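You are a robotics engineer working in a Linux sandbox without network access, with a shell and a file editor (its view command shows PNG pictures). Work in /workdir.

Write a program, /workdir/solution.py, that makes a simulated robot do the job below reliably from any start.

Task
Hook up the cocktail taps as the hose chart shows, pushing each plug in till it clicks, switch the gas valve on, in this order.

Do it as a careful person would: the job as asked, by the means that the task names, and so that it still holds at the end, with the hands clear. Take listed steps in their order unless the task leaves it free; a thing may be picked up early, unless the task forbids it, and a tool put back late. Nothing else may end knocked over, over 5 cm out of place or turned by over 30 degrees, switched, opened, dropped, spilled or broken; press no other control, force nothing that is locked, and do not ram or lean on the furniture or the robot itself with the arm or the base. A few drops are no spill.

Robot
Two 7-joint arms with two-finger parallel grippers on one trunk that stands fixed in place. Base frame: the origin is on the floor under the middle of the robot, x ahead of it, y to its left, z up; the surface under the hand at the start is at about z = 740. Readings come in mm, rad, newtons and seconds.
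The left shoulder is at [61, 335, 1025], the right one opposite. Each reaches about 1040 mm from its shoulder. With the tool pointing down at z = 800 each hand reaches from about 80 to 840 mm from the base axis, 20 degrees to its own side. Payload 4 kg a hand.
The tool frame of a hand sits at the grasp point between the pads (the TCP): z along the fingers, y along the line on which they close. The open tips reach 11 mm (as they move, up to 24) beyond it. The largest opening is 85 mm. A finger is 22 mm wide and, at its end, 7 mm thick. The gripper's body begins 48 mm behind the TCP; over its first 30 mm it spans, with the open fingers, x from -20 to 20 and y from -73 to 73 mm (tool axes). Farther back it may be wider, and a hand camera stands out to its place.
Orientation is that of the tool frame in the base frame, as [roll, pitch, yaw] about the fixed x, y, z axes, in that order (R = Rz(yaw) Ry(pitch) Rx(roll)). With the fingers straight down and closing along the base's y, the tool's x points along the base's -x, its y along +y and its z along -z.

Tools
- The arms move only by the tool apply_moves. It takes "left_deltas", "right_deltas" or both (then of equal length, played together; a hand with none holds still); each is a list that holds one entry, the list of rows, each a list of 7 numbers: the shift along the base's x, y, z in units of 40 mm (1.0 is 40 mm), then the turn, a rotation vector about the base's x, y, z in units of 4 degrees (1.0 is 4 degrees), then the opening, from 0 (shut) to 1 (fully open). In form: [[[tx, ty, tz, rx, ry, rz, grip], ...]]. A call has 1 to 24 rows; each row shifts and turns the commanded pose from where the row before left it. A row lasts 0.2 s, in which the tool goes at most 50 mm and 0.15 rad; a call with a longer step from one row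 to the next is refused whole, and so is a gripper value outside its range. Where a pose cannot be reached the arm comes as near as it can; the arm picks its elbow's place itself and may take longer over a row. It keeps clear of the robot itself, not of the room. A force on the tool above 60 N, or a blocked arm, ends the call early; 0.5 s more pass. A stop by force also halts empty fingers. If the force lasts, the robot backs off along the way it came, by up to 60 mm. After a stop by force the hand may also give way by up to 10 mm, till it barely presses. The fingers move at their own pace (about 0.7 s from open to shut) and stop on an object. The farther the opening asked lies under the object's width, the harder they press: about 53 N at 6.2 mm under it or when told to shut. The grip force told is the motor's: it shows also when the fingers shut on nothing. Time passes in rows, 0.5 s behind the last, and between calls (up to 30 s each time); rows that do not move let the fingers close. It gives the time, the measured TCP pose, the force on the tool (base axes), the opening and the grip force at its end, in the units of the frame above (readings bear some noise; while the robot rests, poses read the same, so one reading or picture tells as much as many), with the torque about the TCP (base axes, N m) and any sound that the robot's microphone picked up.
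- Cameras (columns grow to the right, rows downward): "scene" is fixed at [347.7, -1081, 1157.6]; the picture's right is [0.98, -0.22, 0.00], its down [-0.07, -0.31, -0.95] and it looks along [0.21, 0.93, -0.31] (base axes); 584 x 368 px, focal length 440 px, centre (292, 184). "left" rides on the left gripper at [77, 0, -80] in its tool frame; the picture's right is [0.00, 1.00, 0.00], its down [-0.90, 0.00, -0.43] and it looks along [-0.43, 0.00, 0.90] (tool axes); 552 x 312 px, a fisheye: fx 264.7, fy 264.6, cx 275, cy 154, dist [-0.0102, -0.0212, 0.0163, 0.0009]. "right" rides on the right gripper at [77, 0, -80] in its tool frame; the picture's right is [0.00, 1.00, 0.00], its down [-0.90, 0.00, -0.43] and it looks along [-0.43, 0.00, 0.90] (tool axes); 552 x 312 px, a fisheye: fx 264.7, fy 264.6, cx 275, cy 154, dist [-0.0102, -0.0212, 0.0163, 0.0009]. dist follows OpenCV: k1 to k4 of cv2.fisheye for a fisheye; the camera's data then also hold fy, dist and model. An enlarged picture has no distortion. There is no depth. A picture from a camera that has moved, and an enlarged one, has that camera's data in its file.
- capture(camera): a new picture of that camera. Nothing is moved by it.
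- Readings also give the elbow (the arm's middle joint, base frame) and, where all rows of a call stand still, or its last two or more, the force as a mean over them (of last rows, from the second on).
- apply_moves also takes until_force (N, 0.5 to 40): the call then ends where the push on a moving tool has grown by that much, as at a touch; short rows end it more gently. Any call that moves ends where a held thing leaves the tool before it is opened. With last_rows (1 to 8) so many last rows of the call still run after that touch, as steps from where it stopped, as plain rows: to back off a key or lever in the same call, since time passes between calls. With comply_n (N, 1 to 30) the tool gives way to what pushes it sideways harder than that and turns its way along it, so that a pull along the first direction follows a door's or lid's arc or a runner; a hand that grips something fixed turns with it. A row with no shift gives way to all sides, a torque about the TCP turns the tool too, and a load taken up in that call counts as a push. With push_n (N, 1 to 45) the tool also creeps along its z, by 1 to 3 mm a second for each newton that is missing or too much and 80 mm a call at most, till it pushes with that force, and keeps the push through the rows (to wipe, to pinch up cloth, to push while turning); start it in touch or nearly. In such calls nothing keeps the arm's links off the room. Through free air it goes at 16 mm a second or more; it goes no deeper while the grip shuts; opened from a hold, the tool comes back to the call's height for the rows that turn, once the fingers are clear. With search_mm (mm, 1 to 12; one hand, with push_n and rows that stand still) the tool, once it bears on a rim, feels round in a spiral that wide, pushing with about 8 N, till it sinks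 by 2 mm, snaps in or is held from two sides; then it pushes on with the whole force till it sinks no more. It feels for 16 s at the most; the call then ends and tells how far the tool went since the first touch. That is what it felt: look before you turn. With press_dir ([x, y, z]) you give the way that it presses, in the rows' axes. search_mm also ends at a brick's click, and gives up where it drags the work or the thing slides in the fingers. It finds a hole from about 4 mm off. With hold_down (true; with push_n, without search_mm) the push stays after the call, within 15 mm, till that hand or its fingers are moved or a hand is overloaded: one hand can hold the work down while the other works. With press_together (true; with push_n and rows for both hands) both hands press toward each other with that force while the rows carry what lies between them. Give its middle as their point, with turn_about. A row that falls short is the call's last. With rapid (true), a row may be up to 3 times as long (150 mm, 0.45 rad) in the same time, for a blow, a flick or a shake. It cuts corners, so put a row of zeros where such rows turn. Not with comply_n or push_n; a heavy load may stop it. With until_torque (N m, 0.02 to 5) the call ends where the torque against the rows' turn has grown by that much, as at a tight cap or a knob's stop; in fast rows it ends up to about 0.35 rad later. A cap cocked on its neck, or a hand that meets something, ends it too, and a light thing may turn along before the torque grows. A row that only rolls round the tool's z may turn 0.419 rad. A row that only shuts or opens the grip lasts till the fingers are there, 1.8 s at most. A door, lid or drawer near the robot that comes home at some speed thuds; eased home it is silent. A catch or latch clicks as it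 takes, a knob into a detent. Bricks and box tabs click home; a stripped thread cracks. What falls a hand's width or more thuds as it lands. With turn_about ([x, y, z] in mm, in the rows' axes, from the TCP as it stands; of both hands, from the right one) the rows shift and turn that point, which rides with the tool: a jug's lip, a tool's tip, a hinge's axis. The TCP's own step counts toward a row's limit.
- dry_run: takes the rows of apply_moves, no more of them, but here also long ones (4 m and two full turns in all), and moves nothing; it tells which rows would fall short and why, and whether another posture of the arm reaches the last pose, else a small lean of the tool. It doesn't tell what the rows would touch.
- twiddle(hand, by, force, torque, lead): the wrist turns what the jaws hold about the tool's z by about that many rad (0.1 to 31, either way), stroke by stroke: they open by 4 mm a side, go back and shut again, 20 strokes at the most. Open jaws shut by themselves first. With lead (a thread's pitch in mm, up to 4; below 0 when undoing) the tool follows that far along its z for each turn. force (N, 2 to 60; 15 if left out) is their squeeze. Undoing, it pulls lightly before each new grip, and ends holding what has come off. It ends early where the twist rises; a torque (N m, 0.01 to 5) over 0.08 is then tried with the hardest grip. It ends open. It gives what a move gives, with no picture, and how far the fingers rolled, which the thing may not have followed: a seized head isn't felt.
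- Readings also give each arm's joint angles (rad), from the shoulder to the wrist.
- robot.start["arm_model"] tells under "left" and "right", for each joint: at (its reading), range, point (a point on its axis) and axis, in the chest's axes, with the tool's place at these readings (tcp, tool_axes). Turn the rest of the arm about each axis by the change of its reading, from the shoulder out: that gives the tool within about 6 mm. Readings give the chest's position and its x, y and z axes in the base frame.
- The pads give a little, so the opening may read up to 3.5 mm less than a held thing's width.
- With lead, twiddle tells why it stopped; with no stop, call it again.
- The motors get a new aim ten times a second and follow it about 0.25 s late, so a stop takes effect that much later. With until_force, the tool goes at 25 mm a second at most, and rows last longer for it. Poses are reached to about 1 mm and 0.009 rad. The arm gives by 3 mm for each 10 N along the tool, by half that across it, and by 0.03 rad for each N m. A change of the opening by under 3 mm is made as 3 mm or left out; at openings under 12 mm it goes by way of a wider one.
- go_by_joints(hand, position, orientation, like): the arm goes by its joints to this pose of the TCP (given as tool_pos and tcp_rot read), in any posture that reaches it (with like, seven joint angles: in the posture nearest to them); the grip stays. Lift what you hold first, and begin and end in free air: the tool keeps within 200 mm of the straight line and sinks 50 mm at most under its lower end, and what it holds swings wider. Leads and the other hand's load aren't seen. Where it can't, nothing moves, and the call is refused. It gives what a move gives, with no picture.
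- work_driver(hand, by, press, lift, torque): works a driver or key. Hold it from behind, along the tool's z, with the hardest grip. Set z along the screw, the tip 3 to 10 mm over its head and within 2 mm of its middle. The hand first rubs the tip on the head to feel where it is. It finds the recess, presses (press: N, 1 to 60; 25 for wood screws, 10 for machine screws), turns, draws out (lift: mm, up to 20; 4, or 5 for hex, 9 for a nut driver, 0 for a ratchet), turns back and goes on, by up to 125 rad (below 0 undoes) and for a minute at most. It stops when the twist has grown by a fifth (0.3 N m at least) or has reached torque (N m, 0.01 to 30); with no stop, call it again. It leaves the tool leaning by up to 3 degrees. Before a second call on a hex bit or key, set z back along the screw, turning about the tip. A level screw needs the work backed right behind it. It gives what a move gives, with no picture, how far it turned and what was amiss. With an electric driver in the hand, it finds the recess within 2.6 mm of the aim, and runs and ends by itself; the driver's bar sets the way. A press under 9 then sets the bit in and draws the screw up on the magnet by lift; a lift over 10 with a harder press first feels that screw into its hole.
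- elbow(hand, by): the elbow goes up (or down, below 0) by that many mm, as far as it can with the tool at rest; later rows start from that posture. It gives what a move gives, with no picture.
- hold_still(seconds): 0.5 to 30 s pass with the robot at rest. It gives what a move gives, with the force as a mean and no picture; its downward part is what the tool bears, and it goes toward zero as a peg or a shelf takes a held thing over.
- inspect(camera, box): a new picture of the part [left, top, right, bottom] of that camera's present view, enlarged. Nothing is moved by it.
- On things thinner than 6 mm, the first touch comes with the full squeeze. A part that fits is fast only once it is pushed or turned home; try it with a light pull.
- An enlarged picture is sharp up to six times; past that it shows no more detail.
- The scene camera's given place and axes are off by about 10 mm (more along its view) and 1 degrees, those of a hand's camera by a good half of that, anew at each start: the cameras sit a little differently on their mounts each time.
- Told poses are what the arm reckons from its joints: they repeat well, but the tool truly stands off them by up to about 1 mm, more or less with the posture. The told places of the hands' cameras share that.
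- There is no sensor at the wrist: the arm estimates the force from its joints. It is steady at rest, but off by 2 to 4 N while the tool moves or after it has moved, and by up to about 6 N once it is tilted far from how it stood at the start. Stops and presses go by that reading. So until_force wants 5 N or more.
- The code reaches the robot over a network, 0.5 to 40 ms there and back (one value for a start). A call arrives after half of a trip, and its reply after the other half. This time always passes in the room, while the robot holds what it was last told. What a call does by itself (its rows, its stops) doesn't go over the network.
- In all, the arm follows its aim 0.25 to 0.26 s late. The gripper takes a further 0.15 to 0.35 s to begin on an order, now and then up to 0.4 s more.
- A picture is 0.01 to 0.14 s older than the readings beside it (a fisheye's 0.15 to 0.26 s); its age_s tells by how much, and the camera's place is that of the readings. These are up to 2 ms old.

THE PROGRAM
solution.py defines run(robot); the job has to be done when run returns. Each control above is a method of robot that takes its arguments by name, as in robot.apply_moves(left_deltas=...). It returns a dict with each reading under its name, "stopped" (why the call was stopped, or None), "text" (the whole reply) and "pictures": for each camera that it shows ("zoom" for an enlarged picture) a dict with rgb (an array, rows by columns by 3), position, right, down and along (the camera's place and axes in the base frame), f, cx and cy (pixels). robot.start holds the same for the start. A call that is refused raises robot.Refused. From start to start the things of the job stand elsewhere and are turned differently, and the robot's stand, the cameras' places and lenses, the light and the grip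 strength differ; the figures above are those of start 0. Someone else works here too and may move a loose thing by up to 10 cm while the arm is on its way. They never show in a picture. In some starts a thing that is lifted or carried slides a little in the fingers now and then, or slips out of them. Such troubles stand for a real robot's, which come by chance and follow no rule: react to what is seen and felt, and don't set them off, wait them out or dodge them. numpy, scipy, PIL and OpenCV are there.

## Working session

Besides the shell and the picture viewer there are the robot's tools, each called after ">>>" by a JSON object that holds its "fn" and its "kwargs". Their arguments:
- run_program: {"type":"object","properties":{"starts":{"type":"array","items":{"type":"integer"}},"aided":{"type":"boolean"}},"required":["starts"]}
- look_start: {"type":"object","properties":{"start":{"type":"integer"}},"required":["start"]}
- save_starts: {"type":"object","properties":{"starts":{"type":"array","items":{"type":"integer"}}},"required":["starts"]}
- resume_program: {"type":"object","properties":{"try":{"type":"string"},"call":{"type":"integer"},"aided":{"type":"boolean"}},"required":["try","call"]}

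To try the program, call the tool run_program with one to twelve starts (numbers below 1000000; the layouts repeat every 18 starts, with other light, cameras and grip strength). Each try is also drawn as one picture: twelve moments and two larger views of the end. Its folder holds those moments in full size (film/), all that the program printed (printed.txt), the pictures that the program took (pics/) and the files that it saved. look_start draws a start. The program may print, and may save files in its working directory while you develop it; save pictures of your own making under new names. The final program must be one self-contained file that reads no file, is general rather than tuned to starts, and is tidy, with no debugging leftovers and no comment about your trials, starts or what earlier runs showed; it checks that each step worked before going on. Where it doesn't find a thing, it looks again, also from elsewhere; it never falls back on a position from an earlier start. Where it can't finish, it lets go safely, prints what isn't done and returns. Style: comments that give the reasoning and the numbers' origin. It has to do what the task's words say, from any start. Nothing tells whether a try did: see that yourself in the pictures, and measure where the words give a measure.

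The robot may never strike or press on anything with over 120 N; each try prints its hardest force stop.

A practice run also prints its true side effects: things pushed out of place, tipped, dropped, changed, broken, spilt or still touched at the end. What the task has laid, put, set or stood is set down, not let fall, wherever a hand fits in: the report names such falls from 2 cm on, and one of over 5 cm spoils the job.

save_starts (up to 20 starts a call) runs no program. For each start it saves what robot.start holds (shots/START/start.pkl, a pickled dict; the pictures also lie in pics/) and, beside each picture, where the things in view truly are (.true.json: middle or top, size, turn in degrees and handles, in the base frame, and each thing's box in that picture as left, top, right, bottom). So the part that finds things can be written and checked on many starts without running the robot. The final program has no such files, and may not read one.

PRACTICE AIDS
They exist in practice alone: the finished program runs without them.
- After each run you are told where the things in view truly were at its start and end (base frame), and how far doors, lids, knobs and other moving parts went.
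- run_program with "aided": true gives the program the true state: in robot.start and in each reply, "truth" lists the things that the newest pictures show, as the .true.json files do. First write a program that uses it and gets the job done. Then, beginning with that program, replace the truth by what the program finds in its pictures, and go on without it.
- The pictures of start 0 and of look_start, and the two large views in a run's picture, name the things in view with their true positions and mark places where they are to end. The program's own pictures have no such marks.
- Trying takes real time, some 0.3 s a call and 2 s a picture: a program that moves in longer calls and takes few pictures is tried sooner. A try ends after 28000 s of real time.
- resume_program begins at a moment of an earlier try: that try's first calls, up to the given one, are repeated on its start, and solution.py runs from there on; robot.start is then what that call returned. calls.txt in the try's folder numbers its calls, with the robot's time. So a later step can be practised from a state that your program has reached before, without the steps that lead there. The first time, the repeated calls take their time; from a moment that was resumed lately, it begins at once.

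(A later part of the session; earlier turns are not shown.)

```bash
cd /workdir; cat src/g_rig.py src/h_bench.py
```

```text
# ---------------------------------------------------------------------------- the arms

HANDS = ("left", "right")
SIDE = {"left": 1, "right": -1}
OTHER = {"left": "right", "right": "left"}
FULL_GAP = 85.0
HAND_LENGTH = 309.0                      # from the wrist to the grasp point, by the arm model
REACH = (280.0, 705.0)                   # of the wrist from the shoulder, by the elbow's range
DOWN = np.diag([-1.0, 1.0, -1.0])        # fingers down, the camera on the robot's side


@dataclass
class Pose:
    """A tool pose. The camera looks toward `yaw`; `tilt` leans the hand back from there
    and `roll` leans it to the right, which is a turn about a held plug's own axis."""
    at: np.ndarray
    yaw: float = 0.0
    tilt: float = 0.0
    roll: float = 0.0

    @property
    def angles(self):
        return np.array([self.yaw, self.tilt, self.roll])

    @property
    def axes(self):
        turn = Rotation.from_euler("ZXY", [self.yaw, self.roll, -self.tilt], degrees=True)
        return turn.as_matrix() @ DOWN

    def shifted(self, by):
        return Pose(self.at + by, *self.angles)

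    @classmethod
    def placing(cls, tool_point, at, yaw, tilt, roll=0.0):
        """The pose that brings a point given in the tool's frame to `at`."""
        pose = cls(np.asarray(at, float), yaw, tilt, roll)
        return pose.shifted(-pose.axes @ tool_point)


def leaning(lean, yaw):
    """The tilt and roll that lean a hand toward the robot when it is turned by `yaw`."""
    return lean * math.cos(math.radians(yaw)), -lean * math.sin(math.radians(yaw))


class Rig:
    """The robot's two arms and their cameras, moved by absolute poses."""

    def __init__(self, robot):
        self.robot = robot
        self.reading = robot.start
        self.opening = {hand: min(FULL_GAP, self.gap(hand)) for hand in HANDS}
        self.yaw = {hand: 0.0 for hand in HANDS}     # tells a yaw of 190 from one of -170
        self.mount, self.lens, self.shoulder = {}, {}, {}
        chest = np.array(self.reading["chest axes"]).T
        for hand in HANDS:
            picture, axes = robot.start["pictures"][hand], self.axes(hand)
            camera_axes = np.array([picture[k] for k in ("right", "down", "along")]).T
            self.lens[hand] = picture
            self.shoulder[hand] = (self.reading["chest position"]
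                                   + chest @ robot.start["arm_model"][hand]["point"][1])
            self.mount[hand] = (axes.T @ (picture["position"] - self.at(hand)),
                                Rotation.from_matrix(axes.T @ camera_axes).as_matrix())

    def at(self, hand):
        return np.array(self.reading[hand + "_tool_pos"], float)

    def axes(self, hand):
        return Rotation.from_euler("xyz", self.reading[hand + "_tcp_rot"]).as_matrix()

    def gap(self, hand):
        return self.reading[hand + "_finger_gap"]

    def force(self, hand):
        return np.array(self.reading[hand + "_ft_force"], float)

    def pose(self, hand):
        turn = Rotation.from_matrix(self.axes(hand) @ DOWN)
        yaw, roll, pitch = turn.as_euler("ZXY", degrees=True)
        return Pose(self.at(hand), self.yaw[hand] + wrap(yaw - self.yaw[hand]), -pitch, roll)

    # -- moving

    def rows(self, hand, path, step, turn=7.5):
        """Rows through the poses of `path`, of at most `step` mm and `turn` degrees each."""
        rows, last = [], self.pose(hand)
        for goal in path:
            shift, swing = goal.at - last.at, goal.angles - last.angles
            count = max(1, math.ceil(np.linalg.norm(shift) / step),
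                        math.ceil(np.linalg.norm(swing) / turn))
            axes = [Pose(last.at, *(last.angles + swing * k / count)).axes for k in range(count + 1)]
            for before, after in zip(axes, axes[1:]):
                spin = Rotation.from_matrix(after @ before.T).as_rotvec(degrees=True)
                rows.append([*(shift / count / 40), *(spin / 4)])
            last = goal
        return rows

    def _deltas(self, hand, rows):
        return [[[float(v) for v in row] + [self.opening[hand] / FULL_GAP] for row in rows]]

    def play(self, rows, **options):
        """Play rows for one hand or both. Gives why they were stopped, or None."""
        length = max(len(r) for r in rows.values())
        rows = {hand: r + [[0.0] * 6] * (length - len(r)) for hand, r in rows.items()}
        for first in range(0, length, 24):
            deltas = {hand + "_deltas": self._deltas(hand, r[first:first + 24])
                      for hand, r in rows.items()}
            self.reading = self.robot.apply_moves(**deltas, **options)
            for hand in rows:
                self.yaw[hand] = self.pose(hand).yaw
            if self.reading["stopped"]:
                break
        return self.reading["stopped"]

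    def move(self, paths, step=46.0, rest=0, **options):
        """Move each hand of `paths` along its poses, then stand still for `rest` rows.

        Tells whether they got there. A picture is up to 0.26 s old, so an exact one
        needs some rows of rest first.
        """
        rows = {hand: self.rows(hand, path, step) for hand, path in paths.items()}
        length = max(len(r) for r in rows.values()) + rest
        rows = {hand: r + [[0.0] * 6] * (length - len(r)) for hand, r in rows.items()}
        return not self.play(rows, **options) and all(
            np.linalg.norm(self.at(hand) - path[-1].at) < 8
            and np.abs(self.pose(hand).angles - path[-1].angles).max() < 3
            for hand, path in paths.items())

    def grip(self, hand, opening):
        self.opening[hand] = opening
        self.play({hand: [[0.0] * 6]})

    # -- reach and posture

    def wrist_distance(self, hand, pose):
        return np.linalg.norm(pose.at - HAND_LENGTH * pose.axes[:, 2] - self.shoulder[hand])

    def reaches(self, hand, pose, margin=0.0):
        return REACH[0] + margin < self.wrist_distance(hand, pose) < REACH[1] - margin

    def detour(self, hand, path, away):
        """The path, bent toward `away` wherever the wrist would come too near the shoulder."""
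        bent, last = [], self.pose(hand)
        for goal in path:
            count = math.ceil(np.linalg.norm(goal.at - last.at) / 45)
            for share in np.arange(1, count) / max(count, 1):
                pose = Pose(last.at + share * (goal.at - last.at),
                            *(last.angles + share * (goal.angles - last.angles)))
                if self.wrist_distance(hand, pose) < REACH[0]:
                    while self.wrist_distance(hand, pose) < REACH[0] + 10:
                        pose = pose.shifted(5 * away)
                    bent.append(pose)
            bent.append(goal)
            last = goal
        return bent

    def well_poised(self, hand):
        """Whether the arm is still in the working posture, away from its joints' ends."""
        joints = self.reading[hand + "_joint angles"]
        return joints[1] > 0 and -2.3 < joints[2] < 0.3 and joints[4] < 0 and joints[5] < 0

    def tool_for(self, hand, joints):
        """The tool's place and axes at these joint angles, by the robot's own arm model."""
        model = self.robot.start["arm_model"][hand]
        turn, shift = np.eye(3), np.zeros(3)
        for axis, point, change in zip(model["axis"], model["point"], joints - np.array(model["at"])):
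            joint = Rotation.from_rotvec(unit(axis) * change).as_matrix()
            shift = shift + turn @ (point - joint @ point)
            turn = turn @ joint
        chest = np.array(self.reading["chest axes"]).T
        return (self.reading["chest position"] + chest @ (turn @ model["tcp"] + shift),
                chest @ turn @ np.array(model["tool_axes"]).T)

    def turn_wrist_over(self, hand):
        """Take up the working posture: elbow out and joint 6 bent the negative way.

        Joint 7 is then near the middle of its range with the camera facing the units,
        so that the hand can take plugs that point left or right and turn them the short
        way, without a twist in the hose. The wrist goes over high up and out to the
        side, clear of the gas bottle and the taps. Both arms read the same angles.
        """
        now = np.array(self.reading[hand + "_joint angles"])
        work = np.array([-0.9, 0.35, -1.0, 1.6, -2.8, -1.35, -0.4])
        out = np.array([-0.6, 0.2, -0.4, 1.6, 0.1, 1.35, np.clip(now[6], -2.5, 2.5)])
        legs = [work] if now[5] < 0 and now[4] < 0 else [out, (out + work) / 2, work]
        for joints in legs:
            at, axes = self.tool_for(hand, joints)
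            try:
                self.reading = self.robot.go_by_joints(
                    hand=hand, position=at.tolist(), like=joints.tolist(),
                    orientation=Rotation.from_matrix(axes).as_euler("xyz").tolist())
            except self.robot.Refused:
                continue                         # the next leg may still find a way
        self.yaw[hand] = 0.0
        return self.well_poised(hand)

    # -- looking

    def _view(self, hand, picture):
        return View(picture, self.at(hand), self.axes(hand), self.mount[hand], hand)

    def start_views(self):
        return [self._view(hand, self.lens[hand]) for hand in HANDS]

    def capture(self, hand):
        return self._view(hand, self.robot.capture(camera=hand)["pictures"][hand])

    def zoom(self, hand, points):
        """An enlarged picture that takes in these places, as far as the camera sees them."""
        whole = self._view(hand, self.lens[hand])
        height, width = whole.rgb.shape[:2]
        uv = whole.pixel(np.reshape(points, (-1, 3)))
        low = np.clip(np.floor(uv.min(0)), [60, 0], [width - 100, height - 40])
        high = np.clip(np.ceil(uv.max(0)), low + 40, [width - 60, height])
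        reply = self.robot.inspect(camera=hand, box=[int(v) for v in (*low, *high)])
        return self._view(hand, reply["pictures"]["zoom"])


# ---------------------------------------------------------------------------- what lies where

FINGER_TIP = 23.5                # the nearly shut fingers reach so far beyond the grasp point
PAD_HALF = 11.0
# The hand's outline by depth along the tool's z: half its thickness, and half its width
# at an opening of 28. From the task's figures and the other hand's pictures of it.
OUTLINE = np.array([(-130, 40, 45), (-82, 38, 60), (-65, 20, 66), (-45, 20, 60),
                    (-22, 20, 44), (-10, 13, 30), (FINGER_TIP, PAD_HALF, 21)], float)
CAMERA_CORNERS = np.array([(100, y, z) for y in (-25, 25) for z in (-62, -100)], float)
YAW_RANGE = {"left": -205.0, "right": -155.0}    # each wrist turns a full round from here
HOLD_TILT = 8.0                  # leaning back so far keeps the knuckles off the fronts
HOLD_ALONG = -2.0                # the pads' middle, from the middle of the body
TETHER = 470.0                   # so far from its other end a plug still has a slack hose
UNSEEN = 300.0                   # a plug that has jumped this far could be any plug


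@dataclass
class Grip:
    """A way to take a plug. Only an upright grip on the body will do for pushing it in;
    the others serve to tow it to a better place."""
    hand: str
    pose: Pose
    opening: float
    along: float
    upright: bool
    cost: float
    middle: np.ndarray           # the plug's middle and axis in the tool's frame
    axis: np.ndarray

    @property
    def on_body(self):
        return abs(self.along) < BODY_HALF


class Bench:
    """What is known of the plugs, and where the hands can go among them."""

    def __init__(self, rig, station, links):
        self.rig, self.station = rig, station
        self.loose = [Plug(colour, None, None) for _, _, colour in links for _ in range(2)]
        self.seated = {}             # port: plug
        self.tops = []               # the newest top views
        self.phantoms = []           # places where a close look showed no plug after all

    def lying(self, colour):
        return [plug for plug in self.loose if plug.colour == colour]

    def take_stock(self, plugs, found):
        """Tell which of the `found` is which of the known `plugs`.

        Mostly all but one hose have stayed put. The root of the distance makes the
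        match keep those where they were, and leaves what has moved to the moved one.
        """
        cost = np.full((len(plugs), len(found) + len(plugs)), 5.5)       # 5.5: not seen at all
        for i, plug in enumerate(plugs):
            for j, seen in enumerate(found):
                moved = UNSEEN if plug.at is None else (
                    np.linalg.norm(seen.at - plug.at) + 30 * np.linalg.norm(seen.axis - plug.axis))
                cost[i, j] = math.sqrt(min(moved, UNSEEN)) / 4 + 6 * max(0.7 - seen.score, 0)
        for i, j in zip(*linear_sum_assignment(cost)):
            if j < len(found):
                plugs[i].at, plugs[i].axis, plugs[i].score = found[j].at, found[j].axis, found[j].score
            else:
                plugs[i].score = 0.0

    # -- room

    def room(self, pose):
        """By how many mm the hand clears the fronts and the plugs that sit in them."""
        depths = np.linspace(OUTLINE[0, 0], FINGER_TIP, 32)
        halves = np.array([np.interp(depths, OUTLINE[:, 0], OUTLINE[:, k]) for k in (1, 2)])
        hull = np.vstack([np.c_[i * halves[0], j * halves[1], depths]
                          for i in (-1, 1) for j in (-1, 0, 1)] + [CAMERA_CORNERS])
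        hull = pose.at + hull @ pose.axes.T
        out, side = self.station.local(hull)
        beside = np.abs(side + 2 * UNIT_PITCH) - 2 * UNIT_PITCH - FRONT[0] / 2
        least = np.max([out, beside, hull[:, 2] - TABLE - FRONT[1]], 0).min()
        for port in self.seated:                 # the plug, and the hose as far as it stands out
            points = self.station.socket(port) - np.arange(0, 70, 10)[:, None] * self.station.inward
            x, y, z = ((points - pose.at) @ pose.axes).T
            gaps = [np.abs(v) - np.interp(z, OUTLINE[:, 0], OUTLINE[:, k]) for k, v in ((1, x), (2, y))]
            least = min(least, np.max([*gaps, z - FINGER_TIP], 0).min() - PLUG_RADIUS)
        return least

    def taken(self, points, tops, plug):
        """Whether hoses, or plugs other than `plug`, lie at these places."""
        taken = np.any([top.taken(points) for top in tops], 0)
        for other in self.loose:
            if other is not plug and other.score > 0:
                along, across = ((points - other.at) @ heading(other.yaw + a) for a in (0, 90))
                taken |= (np.abs(along) < 19) & (np.abs(across) < 11)
                taken |= (np.abs(along - 3) < 29) & (np.abs(across) < 5)
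        return taken

    # -- grips

    def facing(self, hand, yaw):
        return (yaw - YAW_RANGE[hand]) % 360 + YAW_RANGE[hand]

    def grip_pose(self, hand, at, yaw, tilt, lean, opening):
        """The pose with the fingers at `at` and their lowest corner on the table."""
        back, roll = leaning(lean, yaw - self.station.yaw)
        pose = Pose(at, self.facing(hand, yaw), tilt + back, roll)
        half = (opening + 2 * PLUG_RADIUS) / 4 + 7                       # half way shut
        lowest = at[2] + pose.axes[2, 2] * FINGER_TIP - np.abs(pose.axes[2, :2]) @ [PAD_HALF, half]
        return pose.shifted(pose.axes[:, 2] * (TABLE - 0.3 - lowest) / pose.axes[2, 2])

    def hands_for(self, port):
        """The hands that can push a plug into this socket, the nearer first."""
        socket = self.station.socket(port)
        pose = Pose.placing([0, 0, 17], socket - BODY_HALF * self.station.inward,
                            self.station.yaw, HOLD_TILT)
        hands = sorted(HANDS, key=lambda hand: self.rig.wrist_distance(hand, pose))
        return hands[:1] + [hand for hand in hands[1:] if self.rig.reaches(hand, pose, 40)]

    def can_take(self, hands, at, yaw):
        """Whether one of the hands could take a plug there upright, hoses aside."""
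        poses = {hand: self.grip_pose(hand, at, yaw, HOLD_TILT, 0, 28) for hand in hands}
        return any(self.rig.reaches(hand, pose, 15) and self.room(pose) > 12
                   for hand, pose in poses.items())

    def best_grip(self, plug, wanted, tops, hands=HANDS, failed=()):
        """The most promising grip by one of `hands`, or None. An upright grip by a
        `wanted` hand costs under 20; one that can only tow costs more."""
        grips = []
        # Along the plug, opening, radius there, cost. The last two: nipple and ferrule.
        for along, opening, radius, cost in ((HOLD_ALONG, 28, 8, 0), (HOLD_ALONG, 23, 8, 3),
                                             (-6, 23, 8, 6), (2, 23, 8, 8),
                                             (30, 18, 3.5, 28), (-30, 20, 4.5, 32)):
            at = plug.at + along * heading(plug.yaw)
            swept = [at + a * heading(plug.yaw) + b * heading(plug.yaw + 90)
                     for a in np.linspace(-PAD_HALF, PAD_HALF, 6)
                     for b in np.outer((-1, 1), np.linspace(radius + 3.5, opening / 2 + 7, 4)).ravel()]
            cost += 200 * self.taken(np.array(swept), tops, plug).mean() + 15 * failed.count(along)
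            for hand, lean in itertools.product(hands, (None, 0, 10, 16, 22, 28, -12, -22)):
                upright = lean is None
                if upright and (hand not in wanted or abs(along) > BODY_HALF):
                    continue
                pose = self.grip_pose(hand, at, plug.yaw, HOLD_TILT * upright, lean or 0, opening)
                room = self.room(pose)
                if room > 0 and self.rig.reaches(hand, pose):
                    extra = 0 if upright else 20 * (abs(along) < BODY_HALF) + abs(lean) / 3
                    extra += 2 * max(4 - room, 0) + self.rig.wrist_distance(hand, pose) / 300
                    grips.append(Grip(hand, pose, opening, along, upright, cost + extra,
                                      (plug.at - pose.at) @ pose.axes, plug.axis @ pose.axes))
        return min(grips, key=lambda grip: grip.cost, default=None)

    def grip_in_socket(self, plug, port):
        """The upright grip on a plug that hangs in its socket."""
        hand, at = self.hands_for(port)[0], plug.at + HOLD_ALONG * plug.axis
        raised = (plug.at[2] - TABLE - PLUG_RADIUS) * UP
        pose = self.grip_pose(hand, at - raised, plug.yaw, HOLD_TILT, 0, 28).shifted(raised)
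        return Grip(hand, pose, 28, HOLD_ALONG, True, 0, (plug.at - pose.at) @ pose.axes, plug.axis @ pose.axes)

    def free_spot(self, plug, carrier, wanted, anchor):
        """The nearest clear place from which a `wanted` hand can take the plug, or None.

        `anchor` is the socket that holds the hose's other end, if one does.
        """
        station, ahead = self.station, heading(plug.yaw)
        spots = np.array([station.place(out, side, PLUG_RADIUS) for out in range(90, 291, 10)
                          for side in np.arange(COUNTER_ENDS[1] + 130, COUNTER_ENDS[0] - 120, 15)])
        patch = grid([0, 0, 0], ahead, heading(plug.yaw + 90), 30, 30, 4.0).reshape(-1, 3)
        crowd = self.taken(spots[:, None] + patch, self.tops, plug).mean(1)
        way = np.linalg.norm(spots - plug.at, axis=1)
        # Going backward would push the plug into a loop of its own hose.
        cost = way + 2 * np.maximum((plug.at - spots) @ ahead, 0) + 2500 * crowd + 40 * (crowd > 0)
        for k in np.argsort(cost):
            if (way[k] > 35 and (anchor is None or np.linalg.norm(spots[k] - anchor) < TETHER)
                    and self.can_take([carrier], spots[k], plug.yaw)
                    and self.can_take(wanted, spots[k], plug.yaw)):
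                return spots[k]
        return None
```

```bash
cd /workdir; sed -n 1,300p src/i_job.py
```

```text
# ---------------------------------------------------------------------------- the job

CRUISE = 165.0                   # at this height the fingers clear the units and the valve
LOOKOUT = (223.0, 370.0)         # out and up: from here a camera sees the counter's whole depth
LOOKOUT_SIDES = {"left": -80.0, "right": -620.0}
APART = 420.0                    # between the hands, so that neither wrist is in the way
LANE = 115.0                     # a plug is carried so far out, clear of those that sit
VALVE_OPENING = 42.0             # the fingers then bear 7 mm inside the handle's ends
MEND = False
SURE, DOUBTFUL = 0.7, 0.45       # scores: a plug for sure; worth an enlarged picture


class Job:
    def __init__(self, robot):
        self.rig = Rig(robot)
        self.station = self.bench = self.links = None
        self.valve_open = False

    # -- getting about

    def rise(self, hand, height=CRUISE):
        pose = self.rig.pose(hand)
        return [pose.shifted(UP * (TABLE + height - pose.at[2]))] if pose.at[2] < TABLE + height - 25 else []

    def travel(self, goals, rest=3):
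        """Take empty hands to these poses, over everything. Tells whether they got there."""
        rig = self.rig
        for again in (False, True):
            for hand in goals:
                if again or not rig.well_poised(hand):
                    self.poise(hand)
            paths = {hand: rig.detour(hand, self.rise(hand) + [goal], UP) for hand, goal in goals.items()}
            if rig.move(paths, rest=rest):
                return True
        return False

    def poise(self, hand):
        """Go back to the working posture, from well above and before the equipment."""
        pose = self.rig.pose(hand)
        out, side = self.station.local(pose.at)
        clear = Pose(self.station.place(max(out, 180), side, max(pose.at[2] - TABLE, 300)), *pose.angles)
        self.rig.move({hand: self.rise(hand) + [clear]})
        self.rig.turn_wrist_over(hand)

    def lookout(self, hand, side):
        """The pose for looking down at the counter, as near to `side` as the arm reaches."""
        for share in np.linspace(1, 0, 21):
            at = LOOKOUT_SIDES[hand] + share * (side - LOOKOUT_SIDES[hand])
            pose = Pose(self.station.place(LOOKOUT[0], at, LOOKOUT[1]), self.station.yaw)
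            if self.rig.reaches(hand, pose, 15):
                break
        return pose

    def make_way(self, hand, at):
        """Send the other, empty hand aside if this one is to go to `at`."""
        other, side = OTHER[hand], self.station.local(at)[1]
        limit = side + SIDE[other] * APART
        now = self.rig.at(other)
        if SIDE[other] * (self.station.local(now)[1] - limit) < -20 or now[2] < TABLE + 300:
            side = SIDE[other] * max(SIDE[other] * limit, SIDE[other] * LOOKOUT_SIDES[other])
            self.travel({other: self.lookout(other, side)}, rest=0)

    # -- getting to know the place

    def find_units(self):
        """Place the row roughly, looking round from above if the first pictures don't show it."""
        rig = self.rig
        self.station = find_station(rig.start_views())
        for hand in ("right", "left"):
            if not (rig.turn_wrist_over(hand) or rig.turn_wrist_over(hand)):
                raise Failure(f"the {hand} arm can't take up its working posture")
        for yaw in (0, -25, 25):
            if self.station is None:
                rig.move({hand: [Pose(np.array([330, 230 * SIDE[hand], TABLE + 400]), yaw, 15)]
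                          for hand in HANDS}, rest=3)
                self.station = find_station([rig.capture(hand) for hand in HANDS])
        if self.station is None:
            raise Failure("the row of units isn't seen")

    def read_links(self):
        """Read the chart behind the row, from a second and third place if need be."""
        rig, station = self.rig, self.station
        for out, side, height, tilt in ((135, -310, 520, 52), (170, -400, 480, 55), (100, -250, 560, 45),
                                        (200, -340, 540, 48)):
            at = station.place(out, side, height)
            hand = "left" if at[1] > 0 else "right"
            self.make_way(hand, at)
            self.travel({hand: Pose(at, station.yaw, tilt)}, rest=1)
            places = chart_blocks(rig.capture(hand), station)
            if places is not None:
                self.links = read_chart(rig.zoom(hand, places[::20, ::20]), station)
            self.poise(hand)
            if self.links:
                return
        raise Failure("the hose chart can't be read")

    def calibrate(self):
        """Look at the sockets from several sides: turning about them tells an offset
        of a camera on its hand from an offset of the whole row."""
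        rig, told, views = self.rig, dict(self.rig.mount), []
        for extra in (0, 25):
            for sides, yaw, distance, height in (((0, -425), 0, 120, 200), ((-85, -595), 40, 110, 190),
                                                 ((-85, -595), -40, 110, 190), ((-255, -680), 0, 80, 180)):
                facing = self.station.yaw + yaw
                aims = {hand: self.station.place(0, side + extra, height + extra)
                        for hand, side in zip(HANDS, sides)}
                self.travel({hand: Pose(aim - distance * heading(facing), facing, 15)
                             for hand, aim in aims.items()})
                for hand, aim in aims.items():
                    around = grid([*aim[:2], TABLE + SOCKET_HEIGHT], self.station.left, UP, 150, 50, 50)
                    views.append((hand, rig.zoom(hand, around)))
            station, mounts, counts = calibrate(views, self.station, told)
            if min(counts.values()) >= 9:
                self.station, rig.mount = station, mounts
                return
        raise Failure("too few sockets are seen")

    # -- finding plugs

    def look_down(self, hand, middle, half_length, half_depth):
        station = self.station
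        middle = np.array([middle[0], middle[1], TABLE])
        corners = [middle + i * (half_length + 25) * station.left + j * half_depth * station.inward
                   for i in (-1, 1) for j in (-1, 1)]
        return TopView(self.rig.zoom(hand, corners), middle, half_length, half_depth, station)

    def seek(self, plugs, tops):
        """Find these plugs of one colour anew, with an enlarged look at doubtful finds."""
        if not plugs:
            return
        colour, sources = plugs[0].colour, {}
        for top in tops:
            sources.update({plug: top.view.hand for plug in top.plugs(colour, 10)})
        found = []
        for plug in distinct(sources)[:len(plugs) + 5]:
            if plug.score < SURE:
                if (len(found) >= len(plugs) or plug.score < DOUBTFUL
                        or any(np.linalg.norm(plug.at - at) < 10 for at in self.bench.phantoms)):
                    continue
                view = self.rig.zoom(sources[plug], grid(plug.at, [1, 0, 0], [0, 1, 0], 50, 50, 50))
                plug = fit_lying(view, plug)
            if plug.score > DOUBTFUL + 0.1:
                found.append(plug)
        self.bench.take_stock(plugs, found)

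    def survey(self, shift=0.0):
        """Look over the whole counter with both hands; `shift` changes the point of view."""
        sides = {hand: LOOKOUT_SIDES[hand] + shift for hand in HANDS}
        self.travel({hand: self.lookout(hand, sides[hand]) for hand in HANDS})
        self.bench.tops = [self.look_down(hand, self.station.place(180, LOOKOUT_SIDES[hand] + half, 0), 190, 180)
                           for hand in HANDS for half in (160, -170)]
        for colour in ("red", "white"):
            self.seek(self.bench.lying(colour), self.bench.tops)

    def find(self, plugs):
        """Survey until these plugs are seen, or all points of view are used up."""
        for shift in (0, 90, -90):
            self.survey(shift)
            if all(plug.score > 0 for plug in plugs):
                return True
        return False

    def look_closely(self, hand, plug):
        """Hover over a plug and place it exactly. Gives the top view, or None if it has gone."""
        over = plug.at + 32 * heading(plug.yaw)      # the plug is then 12 degrees off the vertical
        pose = Pose(np.array([over[0], over[1], TABLE + CRUISE]), self.bench.facing(hand, plug.yaw))
        while self.rig.wrist_distance(hand, pose) < REACH[0] + 10:
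            pose = pose.shifted(10 * UP)
        while not self.rig.reaches(hand, pose) and pose.at[2] < TABLE + 200:
            pose = pose.shifted(10 * unit((self.rig.shoulder[hand] - pose.at) * [1, 1, 0]))
        self.make_way(hand, pose.at)
        if not self.travel({hand: pose}):
            return None
        top = self.look_down(hand, plug.at, 55, 55)
        near = [seen for seen in top.plugs(plug.colour, 3) + [fit_lying(top.view, plug)]
                if np.linalg.norm((seen.at - plug.at)[:2]) < 22 and seen.score > DOUBTFUL]
        if not near:
            self.bench.phantoms.append(plug.at)
            return None
        seen = max(near, key=lambda seen: seen.score - np.linalg.norm(seen.at - plug.at) / 100)
        plug.at, plug.axis, plug.score = seen.at, seen.axis, seen.score
        return top

    # -- taking plugs

    def holds(self, grip):
        low, high = (13.0, 17.5) if grip.on_body else (3.0, 11.0)
        return low < self.rig.gap(grip.hand) < high

    def close_on(self, grip):
        """Go down to the grip and shut. Tells whether the fingers got down to the table."""
        rig, hand, back = self.rig, grip.hand, -grip.pose.axes[:, 2]
        rig.opening[hand] = grip.opening
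        if not rig.move({hand: [grip.pose.shifted(120 * back), grip.pose.shifted(35 * back)]}, step=30):
            return False
        rig.move({hand: [grip.pose.shifted(10 * back)]}, step=5, until_force=10)
        if not rig.reading["stopped"]:
            rig.move({hand: [grip.pose]}, step=2.5, until_force=10)
        short = (rig.at(hand) - grip.pose.at) @ back
        if short < 9:                                # else they stand on something, above the plug
            rig.grip(hand, 0)
        return short < 2.5

    def let_go(self, hand, opening=28.0):
        self.rig.grip(hand, opening)
        pose = self.rig.pose(hand)
        self.rig.move({hand: [pose.shifted(-110 * pose.axes[:, 2])]}, step=25)

    def held_plug(self, grip, colour):
        """The plug where the grip has it, by the arm's readings."""
        axes = self.rig.axes(grip.hand)
        return Plug(colour, self.rig.at(grip.hand) + axes @ grip.middle, axes @ grip.axis)

    def note_lying(self, grip, plug):
        """The plug has left the fingers: it should be on the table under them."""
        held = self.held_plug(grip, plug.colour)
        plug.at, plug.axis = np.array([*held.at[:2], TABLE + PLUG_RADIUS]), heading(held.yaw)
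        if plug not in self.bench.loose:
            self.bench.loose.append(plug)

    def tow(self, grip, plug, wanted, anchor):
        """Carry a plug just over the hoses to a clear place and set it down there."""
        rig, hand = self.rig, grip.hand
        self.note_lying(grip, plug)
        spot = self.bench.free_spot(plug, hand, wanted, anchor)
        if spot is not None:
            self.make_way(hand, spot)
            start = rig.pose(hand)
            end = Pose.placing(grip.middle, spot + 2 * UP, start.yaw, HOLD_TILT * grip.upright)
            lifted = start.shifted(3 * UP + 30 * unit((spot - plug.at) * [1, 1, 0])) if start.roll ** 2 > 4 else start
            path = [lifted, lifted.shifted(20 * UP), end.shifted(20 * UP)]
            if rig.move({hand: rig.detour(hand, path, self.station.inward)}, step=5, until_force=15):
                rig.move({hand: [end]}, step=4, until_force=8)
            self.note_lying(grip, plug)
        self.let_go(hand, grip.opening)

    def put_away(self, grip, plug, port):
        if self.holds(grip):
            self.tow(grip, plug, self.bench.hands_for(port), None)
        else:
            self.note_lying(grip, plug)
            self.let_go(grip.hand)

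    def fetch(self, plug, port, anchor=None):
        """Get the plug into a hand that can push it into `port`; gives the grip."""
        bench, wanted, failed = self.bench, self.bench.hands_for(port), []
        for _ in range(9):
            grip = bench.best_grip(plug, wanted, bench.tops, failed=failed) if plug.score > 0 else None
            top = grip and self.look_closely(grip.hand, plug)
            grip = top and bench.best_grip(plug, wanted, [top], [grip.hand], failed)
            if not grip:
                self.find([plug])
                continue
            down = self.close_on(grip)
            if not self.holds(grip):
                failed.append(grip.along)
                self.let_go(grip.hand, grip.opening + 3)
            elif down and grip.upright:
                bench.loose.remove(plug)
                return grip
            else:
                grip.middle = (plug.at - self.rig.at(grip.hand)) @ self.rig.axes(grip.hand)
                self.tow(grip, plug, wanted, anchor)
        raise Failure(f"a {plug.colour} plug for {PORTS[port]} can't be taken")

    def carry(self, grip, places, **options):
        """Take the held plug's middle through (place, yaw)s. Tells whether it is still held."""
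        path = [Pose.placing(grip.middle, at, yaw, HOLD_TILT) for at, yaw in places]
        self.make_way(grip.hand, path[-1].at)
        there = self.rig.move({grip.hand: self.rig.detour(grip.hand, path, self.station.inward)}, **options)
        return there and self.holds(grip)

    # -- finding a hose's other end

    def draw_out(self, grip, first, ports):
        """Draw the hose lengthwise by its held plug while the other hand watches.

        Gives the plug that follows, or None. The drawing goes on till that plug lies
        where it can be taken, and near enough to stay put while the first goes in.
        """
        rig, bench, station, watcher = self.rig, self.bench, self.station, OTHER[grip.hand]
        others, wanted = bench.lying(first.colour), bench.hands_for(ports[1])
        second = others[0] if len(others) == 1 else None
        way = math.copysign(1, first.axis @ station.left)
        out, side = station.local(first.at)
        out, yaw = np.clip(out, LANE - 15, COUNTER_DEPTH - 70), rig.pose(grip.hand).yaw

        def suits(at):
            return (np.linalg.norm(at - station.socket(ports[0])) < TETHER + 20
                    and bench.can_take(wanted, at, station.yaw - 90 * way))

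        def watch():
            """See the plugs near the hose's far end; give how far each has moved."""
            middle = station.place(180, side - way * HOSE_SPAN, 0)
            self.travel({watcher: self.lookout(watcher, SIDE[watcher] * max(
                SIDE[watcher] * station.local(middle)[1], SIDE[watcher] * side + APART))})
            top = self.look_down(watcher, middle, 200, 180)
            near = {plug: plug.at for plug in others if plug.score == 0 or top.covers(plug.at)}
            self.seek(list(near), [top])
            return top, {plug: np.linalg.norm(plug.at - at) for plug, at in near.items()
```

```bash
cd /workdir; sed -n 300,560p src/i_job.py
```

```text
            return top, {plug: np.linalg.norm(plug.at - at) for plug, at in near.items()
                         if at is not None and plug.score > 0}

        self.carry(grip, [(first.at + (SOCKET_HEIGHT - PLUG_RADIUS) * UP, yaw)], step=12)
        top, _ = watch()
        for _ in range(6):
            if second and second.score > 0 and suits(second.at):
                taking = bench.best_grip(second, wanted, [top])
                if taking and taking.cost < 12:
                    break
            far = second.at if second and second.score > 0 else station.place(out, side - way * HOSE_SPAN, PLUG_RADIUS)
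            length = next((d for d in range(70, 300, 25) if suits(far + way * d * station.left)), 70)
            goal = np.clip(side + way * length, COUNTER_ENDS[1] + 50, COUNTER_ENDS[0] - 50)
            pose = Pose.placing(grip.middle, station.place(out, goal, SOCKET_HEIGHT), yaw, HOLD_TILT)
            while rig.wrist_distance(grip.hand, pose) < REACH[0] + 10:
                out, pose = out - 5, pose.shifted(5 * station.inward)
            length, side = abs(goal - side), goal
            if length < 25 or not rig.reaches(grip.hand, pose) or not self.holds(grip):
                break
            # Slowly and feeling for force: the far plug may catch in a hose that is already in.
            free = self.carry(grip, [(station.place(out, side, SOCKET_HEIGHT), yaw)], step=5, until_force=12)
            top, moved = watch()
            followers = [plug for plug, by in moved.items() if by > max(0.4 * length, 15)
                         and HOSE_SPAN - 90 < np.linalg.norm(plug.at - rig.at(grip.hand)) < HOSE_SPAN + 20]
            if len(followers) == 1 and second is None:
                second = followers[0]
            if not free:
                break
        return second

    # -- pushing plugs in

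    def sight_held(self, grip, colour, socket):
        """Measure how the plug sits in the fingers; gives where the socket is seen."""
        guess = self.held_plug(grip, colour)
        view = self.rig.zoom(grip.hand, grid(guess.at + 8 * guess.axis, guess.axis, self.station.left, 40, 20, 20))
        starts = [Plug(colour, guess.at + along * guess.axis, unit(guess.axis + up * UP))
                  for along, up in ((0, 0), (-5, 0), (5, 0), (0, 0.25), (0, -0.25))]
        plug = max((fit_plug(view, start, (5, 1.5, 3, 2, 8)) for start in starts),
                   key=lambda fit: fit.score - np.linalg.norm(fit.at - guess.at) / 200
                   - np.linalg.norm(fit.axis - guess.axis) / 10)
        if plug.score > DOUBTFUL:
            grip.middle, grip.axis = (plug.at - view.tcp) @ view.tool_axes, plug.axis @ view.tool_axes
        seen = find_socket(view, self.station, socket, 4)
        return socket if seen is None else seen

    def aimed(self, grip, socket, gap):
        """The pose that holds the plug level with its tip `gap` before the socket."""
        tilt = math.degrees(math.atan2(grip.axis[2], -grip.axis[0]))
        return Pose.placing(grip.middle + TIP * grip.axis, socket - gap * self.station.inward,
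                            self.station.yaw, tilt)

    def push_home(self, hand):
        """Push along the socket, feeling for the hole if the tip is off it; tells of a click."""
        self.rig.play({hand: [[0.0] * 6] * 4}, push_n=45, search_mm=5, press_dir=self.station.inward.tolist())
        return "snap" in self.rig.reading["text"]

    def insert(self, grip, plug, port):
        """Push the held plug into its socket and let go. If that fails, it ends up on the table."""
        rig, station, hand = self.rig, self.station, grip.hand
        socket, now = station.socket(port), self.held_plug(grip, plug.colour)
        out, side = station.local(now.at)
        yaw = rig.pose(hand).yaw
        lane = (socket - LANE * station.inward, station.yaw)
        route = [(station.place(out, side, SOCKET_HEIGHT), yaw),
                 (station.place(max(out, LANE), side, SOCKET_HEIGHT), yaw), lane]
        if self.carry(grip, route, step=22):
            for _ in range(3):
                rig.move({hand: [self.aimed(grip, socket, 14)]}, step=15, rest=3)
                seen = self.sight_held(grip, plug.colour, socket)
                if not self.holds(grip) or self.bench.room(self.aimed(grip, seen, BODY_HALF - TIP)) < -2:
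                    break                            # it has slid so that the hand would strike
                rig.move({hand: [self.aimed(grip, seen, 2)]}, step=6, until_force=10)
                if self.push_home(hand):
                    self.let_go(hand)
                    self.bench.seated[port] = plug
                    return True
                pose = rig.pose(hand)
                rig.move({hand: [pose.shifted(-20 * station.inward)]}, step=4)
            self.carry(grip, [lane], step=15)
        self.put_away(grip, plug, port)
        return False

    def plug_in(self, plug, port, anchor, grip=None):
        for _ in range(4):
            if grip is None:
                self.find([plug])
                grip = self.fetch(plug, port, anchor)
            if self.insert(grip, plug, port):
                return
            grip = None
        raise Failure(f"the plug doesn't go into {PORTS[port]}")

    # -- one hose

    def choose(self, links, shunned):
        """The plug to begin with, and its line of the chart with that plug's port first.

        Hoses near the fronts come first: seated plugs would stand over them, while those
        farther out can later be laid over the finished ones.
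        """
        options = []
        for link in links:
            for plug in self.bench.lying(link[2]):
                if plug.score == 0:
                    continue
                out, side = self.station.local(plug.at)
                points_left = plug.axis @ self.station.left > 0
                ports = link[:2] if points_left else link[1::-1]
                grip = self.bench.best_grip(plug, self.bench.hands_for(ports[0]), self.bench.tops)
                if grip:
                    back = (side - self.station.local(self.station.socket(ports[0]))[1]) * (1 if points_left else -1)
                    left_to_draw = COUNTER_ENDS[0] - side if points_left else side - COUNTER_ENDS[1]
                    cost = (out + grip.cost + 0.15 * abs(back) + 2 * max(130 - left_to_draw, 0)
                            + 150 * (grip.hand != ("left" if points_left else "right"))
                            + 200 * shunned.count(plug))
                    options.append((cost, plug, ports, link))
        return min(options, key=lambda option: option[0], default=(None,) * 4)[1:]

    def hook_up(self):
        todo, shunned = list(self.links), []
        while todo:
            self.find(self.bench.loose)
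            first, ports, link = self.choose(todo, shunned)
            if first is None or len(shunned) > 5:
                raise Failure("no hose is found whose ends can be told")
            grip = self.fetch(first, ports[0])
            second = self.draw_out(grip, first, ports)
            if second is None:
                shunned.append(first)
                self.put_away(grip, first, ports[0])
                continue
            self.plug_in(first, ports[0], None, grip)
            self.plug_in(second, ports[1], self.station.socket(ports[0]))
            todo.remove(link)

    # -- checking

    def look_at_port(self, port):
        """The plug that is seen in a socket, home or not, or None."""
        rig, station, hand = self.rig, self.station, self.bench.hands_for(port)[0]
        socket = station.socket(port)
        over = Pose(socket - 35 * station.inward + (CRUISE - SOCKET_HEIGHT) * UP, station.yaw, HOLD_TILT)
        self.make_way(hand, over.at)
        self.travel({hand: over})
        view = rig.zoom(hand, grid(socket - 25 * station.inward, station.left, station.inward, 40, 40, 40))
        return seated_plug(view, station, port, self.bench.seated[port].colour)

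    def check(self, ports):
        """Look that these sockets have their plugs home, and mend those that haven't.
        Tells whether nothing was amiss."""
        station, bench, sound = self.station, self.bench, True
        for port in ports:
            seen = self.look_at_port(port)
            if seen and station.local(seen.at)[0] < BODY_HALF + 3.5:
                continue
            if not MEND:
                continue
            sound, plug, grip = False, bench.seated.pop(port), None
            if seen:
                grip = bench.grip_in_socket(seen, port)
                if not (self.close_on(grip) and self.holds(grip)):
                    self.let_go(grip.hand)
                    grip = None
            if grip is None:
                plug.at = None
                bench.loose.append(plug)
            partner = next(i + j - port for i, j, _ in self.links if port in (i, j))
            self.plug_in(plug, port, station.socket(partner) if partner in bench.seated else None, grip)
        return sound

    # -- the valve

    def look_at_valve(self):
        """The handle's middle and its turn from OFF, seen from over it."""
        rig, station = self.rig, self.station
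        pivot = station.place(*HANDLE_PLACE)
        self.make_way("left", pivot)
        rig.opening["left"] = 60.0
        for back, up in ((20, 95), (45, 110), (10, 80)):
            self.travel({"left": Pose(pivot - back * station.inward + up * UP, station.yaw, HOLD_TILT)})
            view = rig.zoom("left", grid(pivot, station.left, station.inward, 55, 55, 55))
            handle = find_handle(view, station)
            if handle:
                return handle
        raise Failure("the valve's handle isn't seen")

    def turn_valve(self, middle, turned, torque):
        """Turn the handle to ON with a finger behind each of its arms.

        It isn't gripped, so the hand can keep leaning toward the robot, which it needs
        for reach. The last degrees go slowly, till the stop is felt.
        """
        rig, station = self.rig, self.station
        # The fingers' inner corners touch the handle when they lag it by this angle.
        lag = math.degrees(math.atan2(PAD_HALF, VALVE_OPENING / 2)
                           + math.asin(HANDLE_HALF[1] / math.hypot(PAD_HALF, VALVE_OPENING / 2)))

        def at(turn):
            yaw = turn - lag
            return Pose.placing([0, 0, 11], middle, station.yaw + yaw, *leaning(HOLD_TILT, yaw))

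        start = at(turned - 25)
        rig.opening["left"] = VALVE_OPENING
        if (rig.move({"left": [start.shifted(70 * UP), start.shifted(30 * UP)]}, step=20)
                and rig.move({"left": [start]}, step=5, until_force=10)):
            slow = max(turned - 10, 75)
            if rig.move({"left": [at(turn) for turn in np.arange(turned - 20, slow, 5)]}, until_torque=3):
                rig.move({"left": [at(turn) for turn in np.arange(slow, 102, 1.2)]}, until_torque=torque)
            reached = rig.pose("left").yaw - station.yaw + lag
            rig.move({"left": [at(reached - 15)]})
        rig.move({"left": [rig.pose("left").shifted(70 * UP)]}, step=20)

    def open_valve(self):
        torques = [0.8, 1.5, 2.2]
        middle, turned = self.look_at_valve()
        while turned < 85:
            if not torques:
                raise Failure("the gas valve doesn't turn all the way")
            self.turn_valve(middle, turned, torques.pop(0))
            middle, turned = self.look_at_valve()
        self.valve_open = True

    # -- the whole job

    def do(self):
        self.find_units()
        self.read_links()
        self.calibrate()
        self.bench = Bench(self.rig, self.station, self.links)
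        self.hook_up()
        if not any(self.check(range(len(PORTS))) for _ in range(3)):
            raise Failure("the plugs don't stay in")
        self.open_valve()

    def leave(self):
        """Set down whatever is still held, and take both hands up and away."""
        if self.station is None:
            return
        rig = self.rig
        for hand in HANDS:
            if rig.opening[hand] == 0:
                pose = rig.pose(hand)
                rig.move({hand: [pose.shifted(UP * (TABLE + FINGER_TIP + 2 - pose.at[2]))]}, step=5, until_force=8)
                self.let_go(hand)
        self.travel({hand: self.lookout(hand, LOOKOUT_SIDES[hand]) for hand in HANDS}, rest=0)

    def undone(self):
        seated = self.bench.seated if self.bench else {}
        return ([f"plug into {name}" for port, name in enumerate(PORTS) if port not in seated]
                + ["gas valve on"] * (not self.valve_open))


def run(robot):
    job = Job(robot)
    for step in (job.do, job.leave):
        try:
            step()
        except (Failure, robot.Refused) as trouble:
            print("Stopped:", trouble)
    print("Not done: " + ", ".join(job.undone()) if job.undone() else "All hoses are in and the gas is on.")
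```

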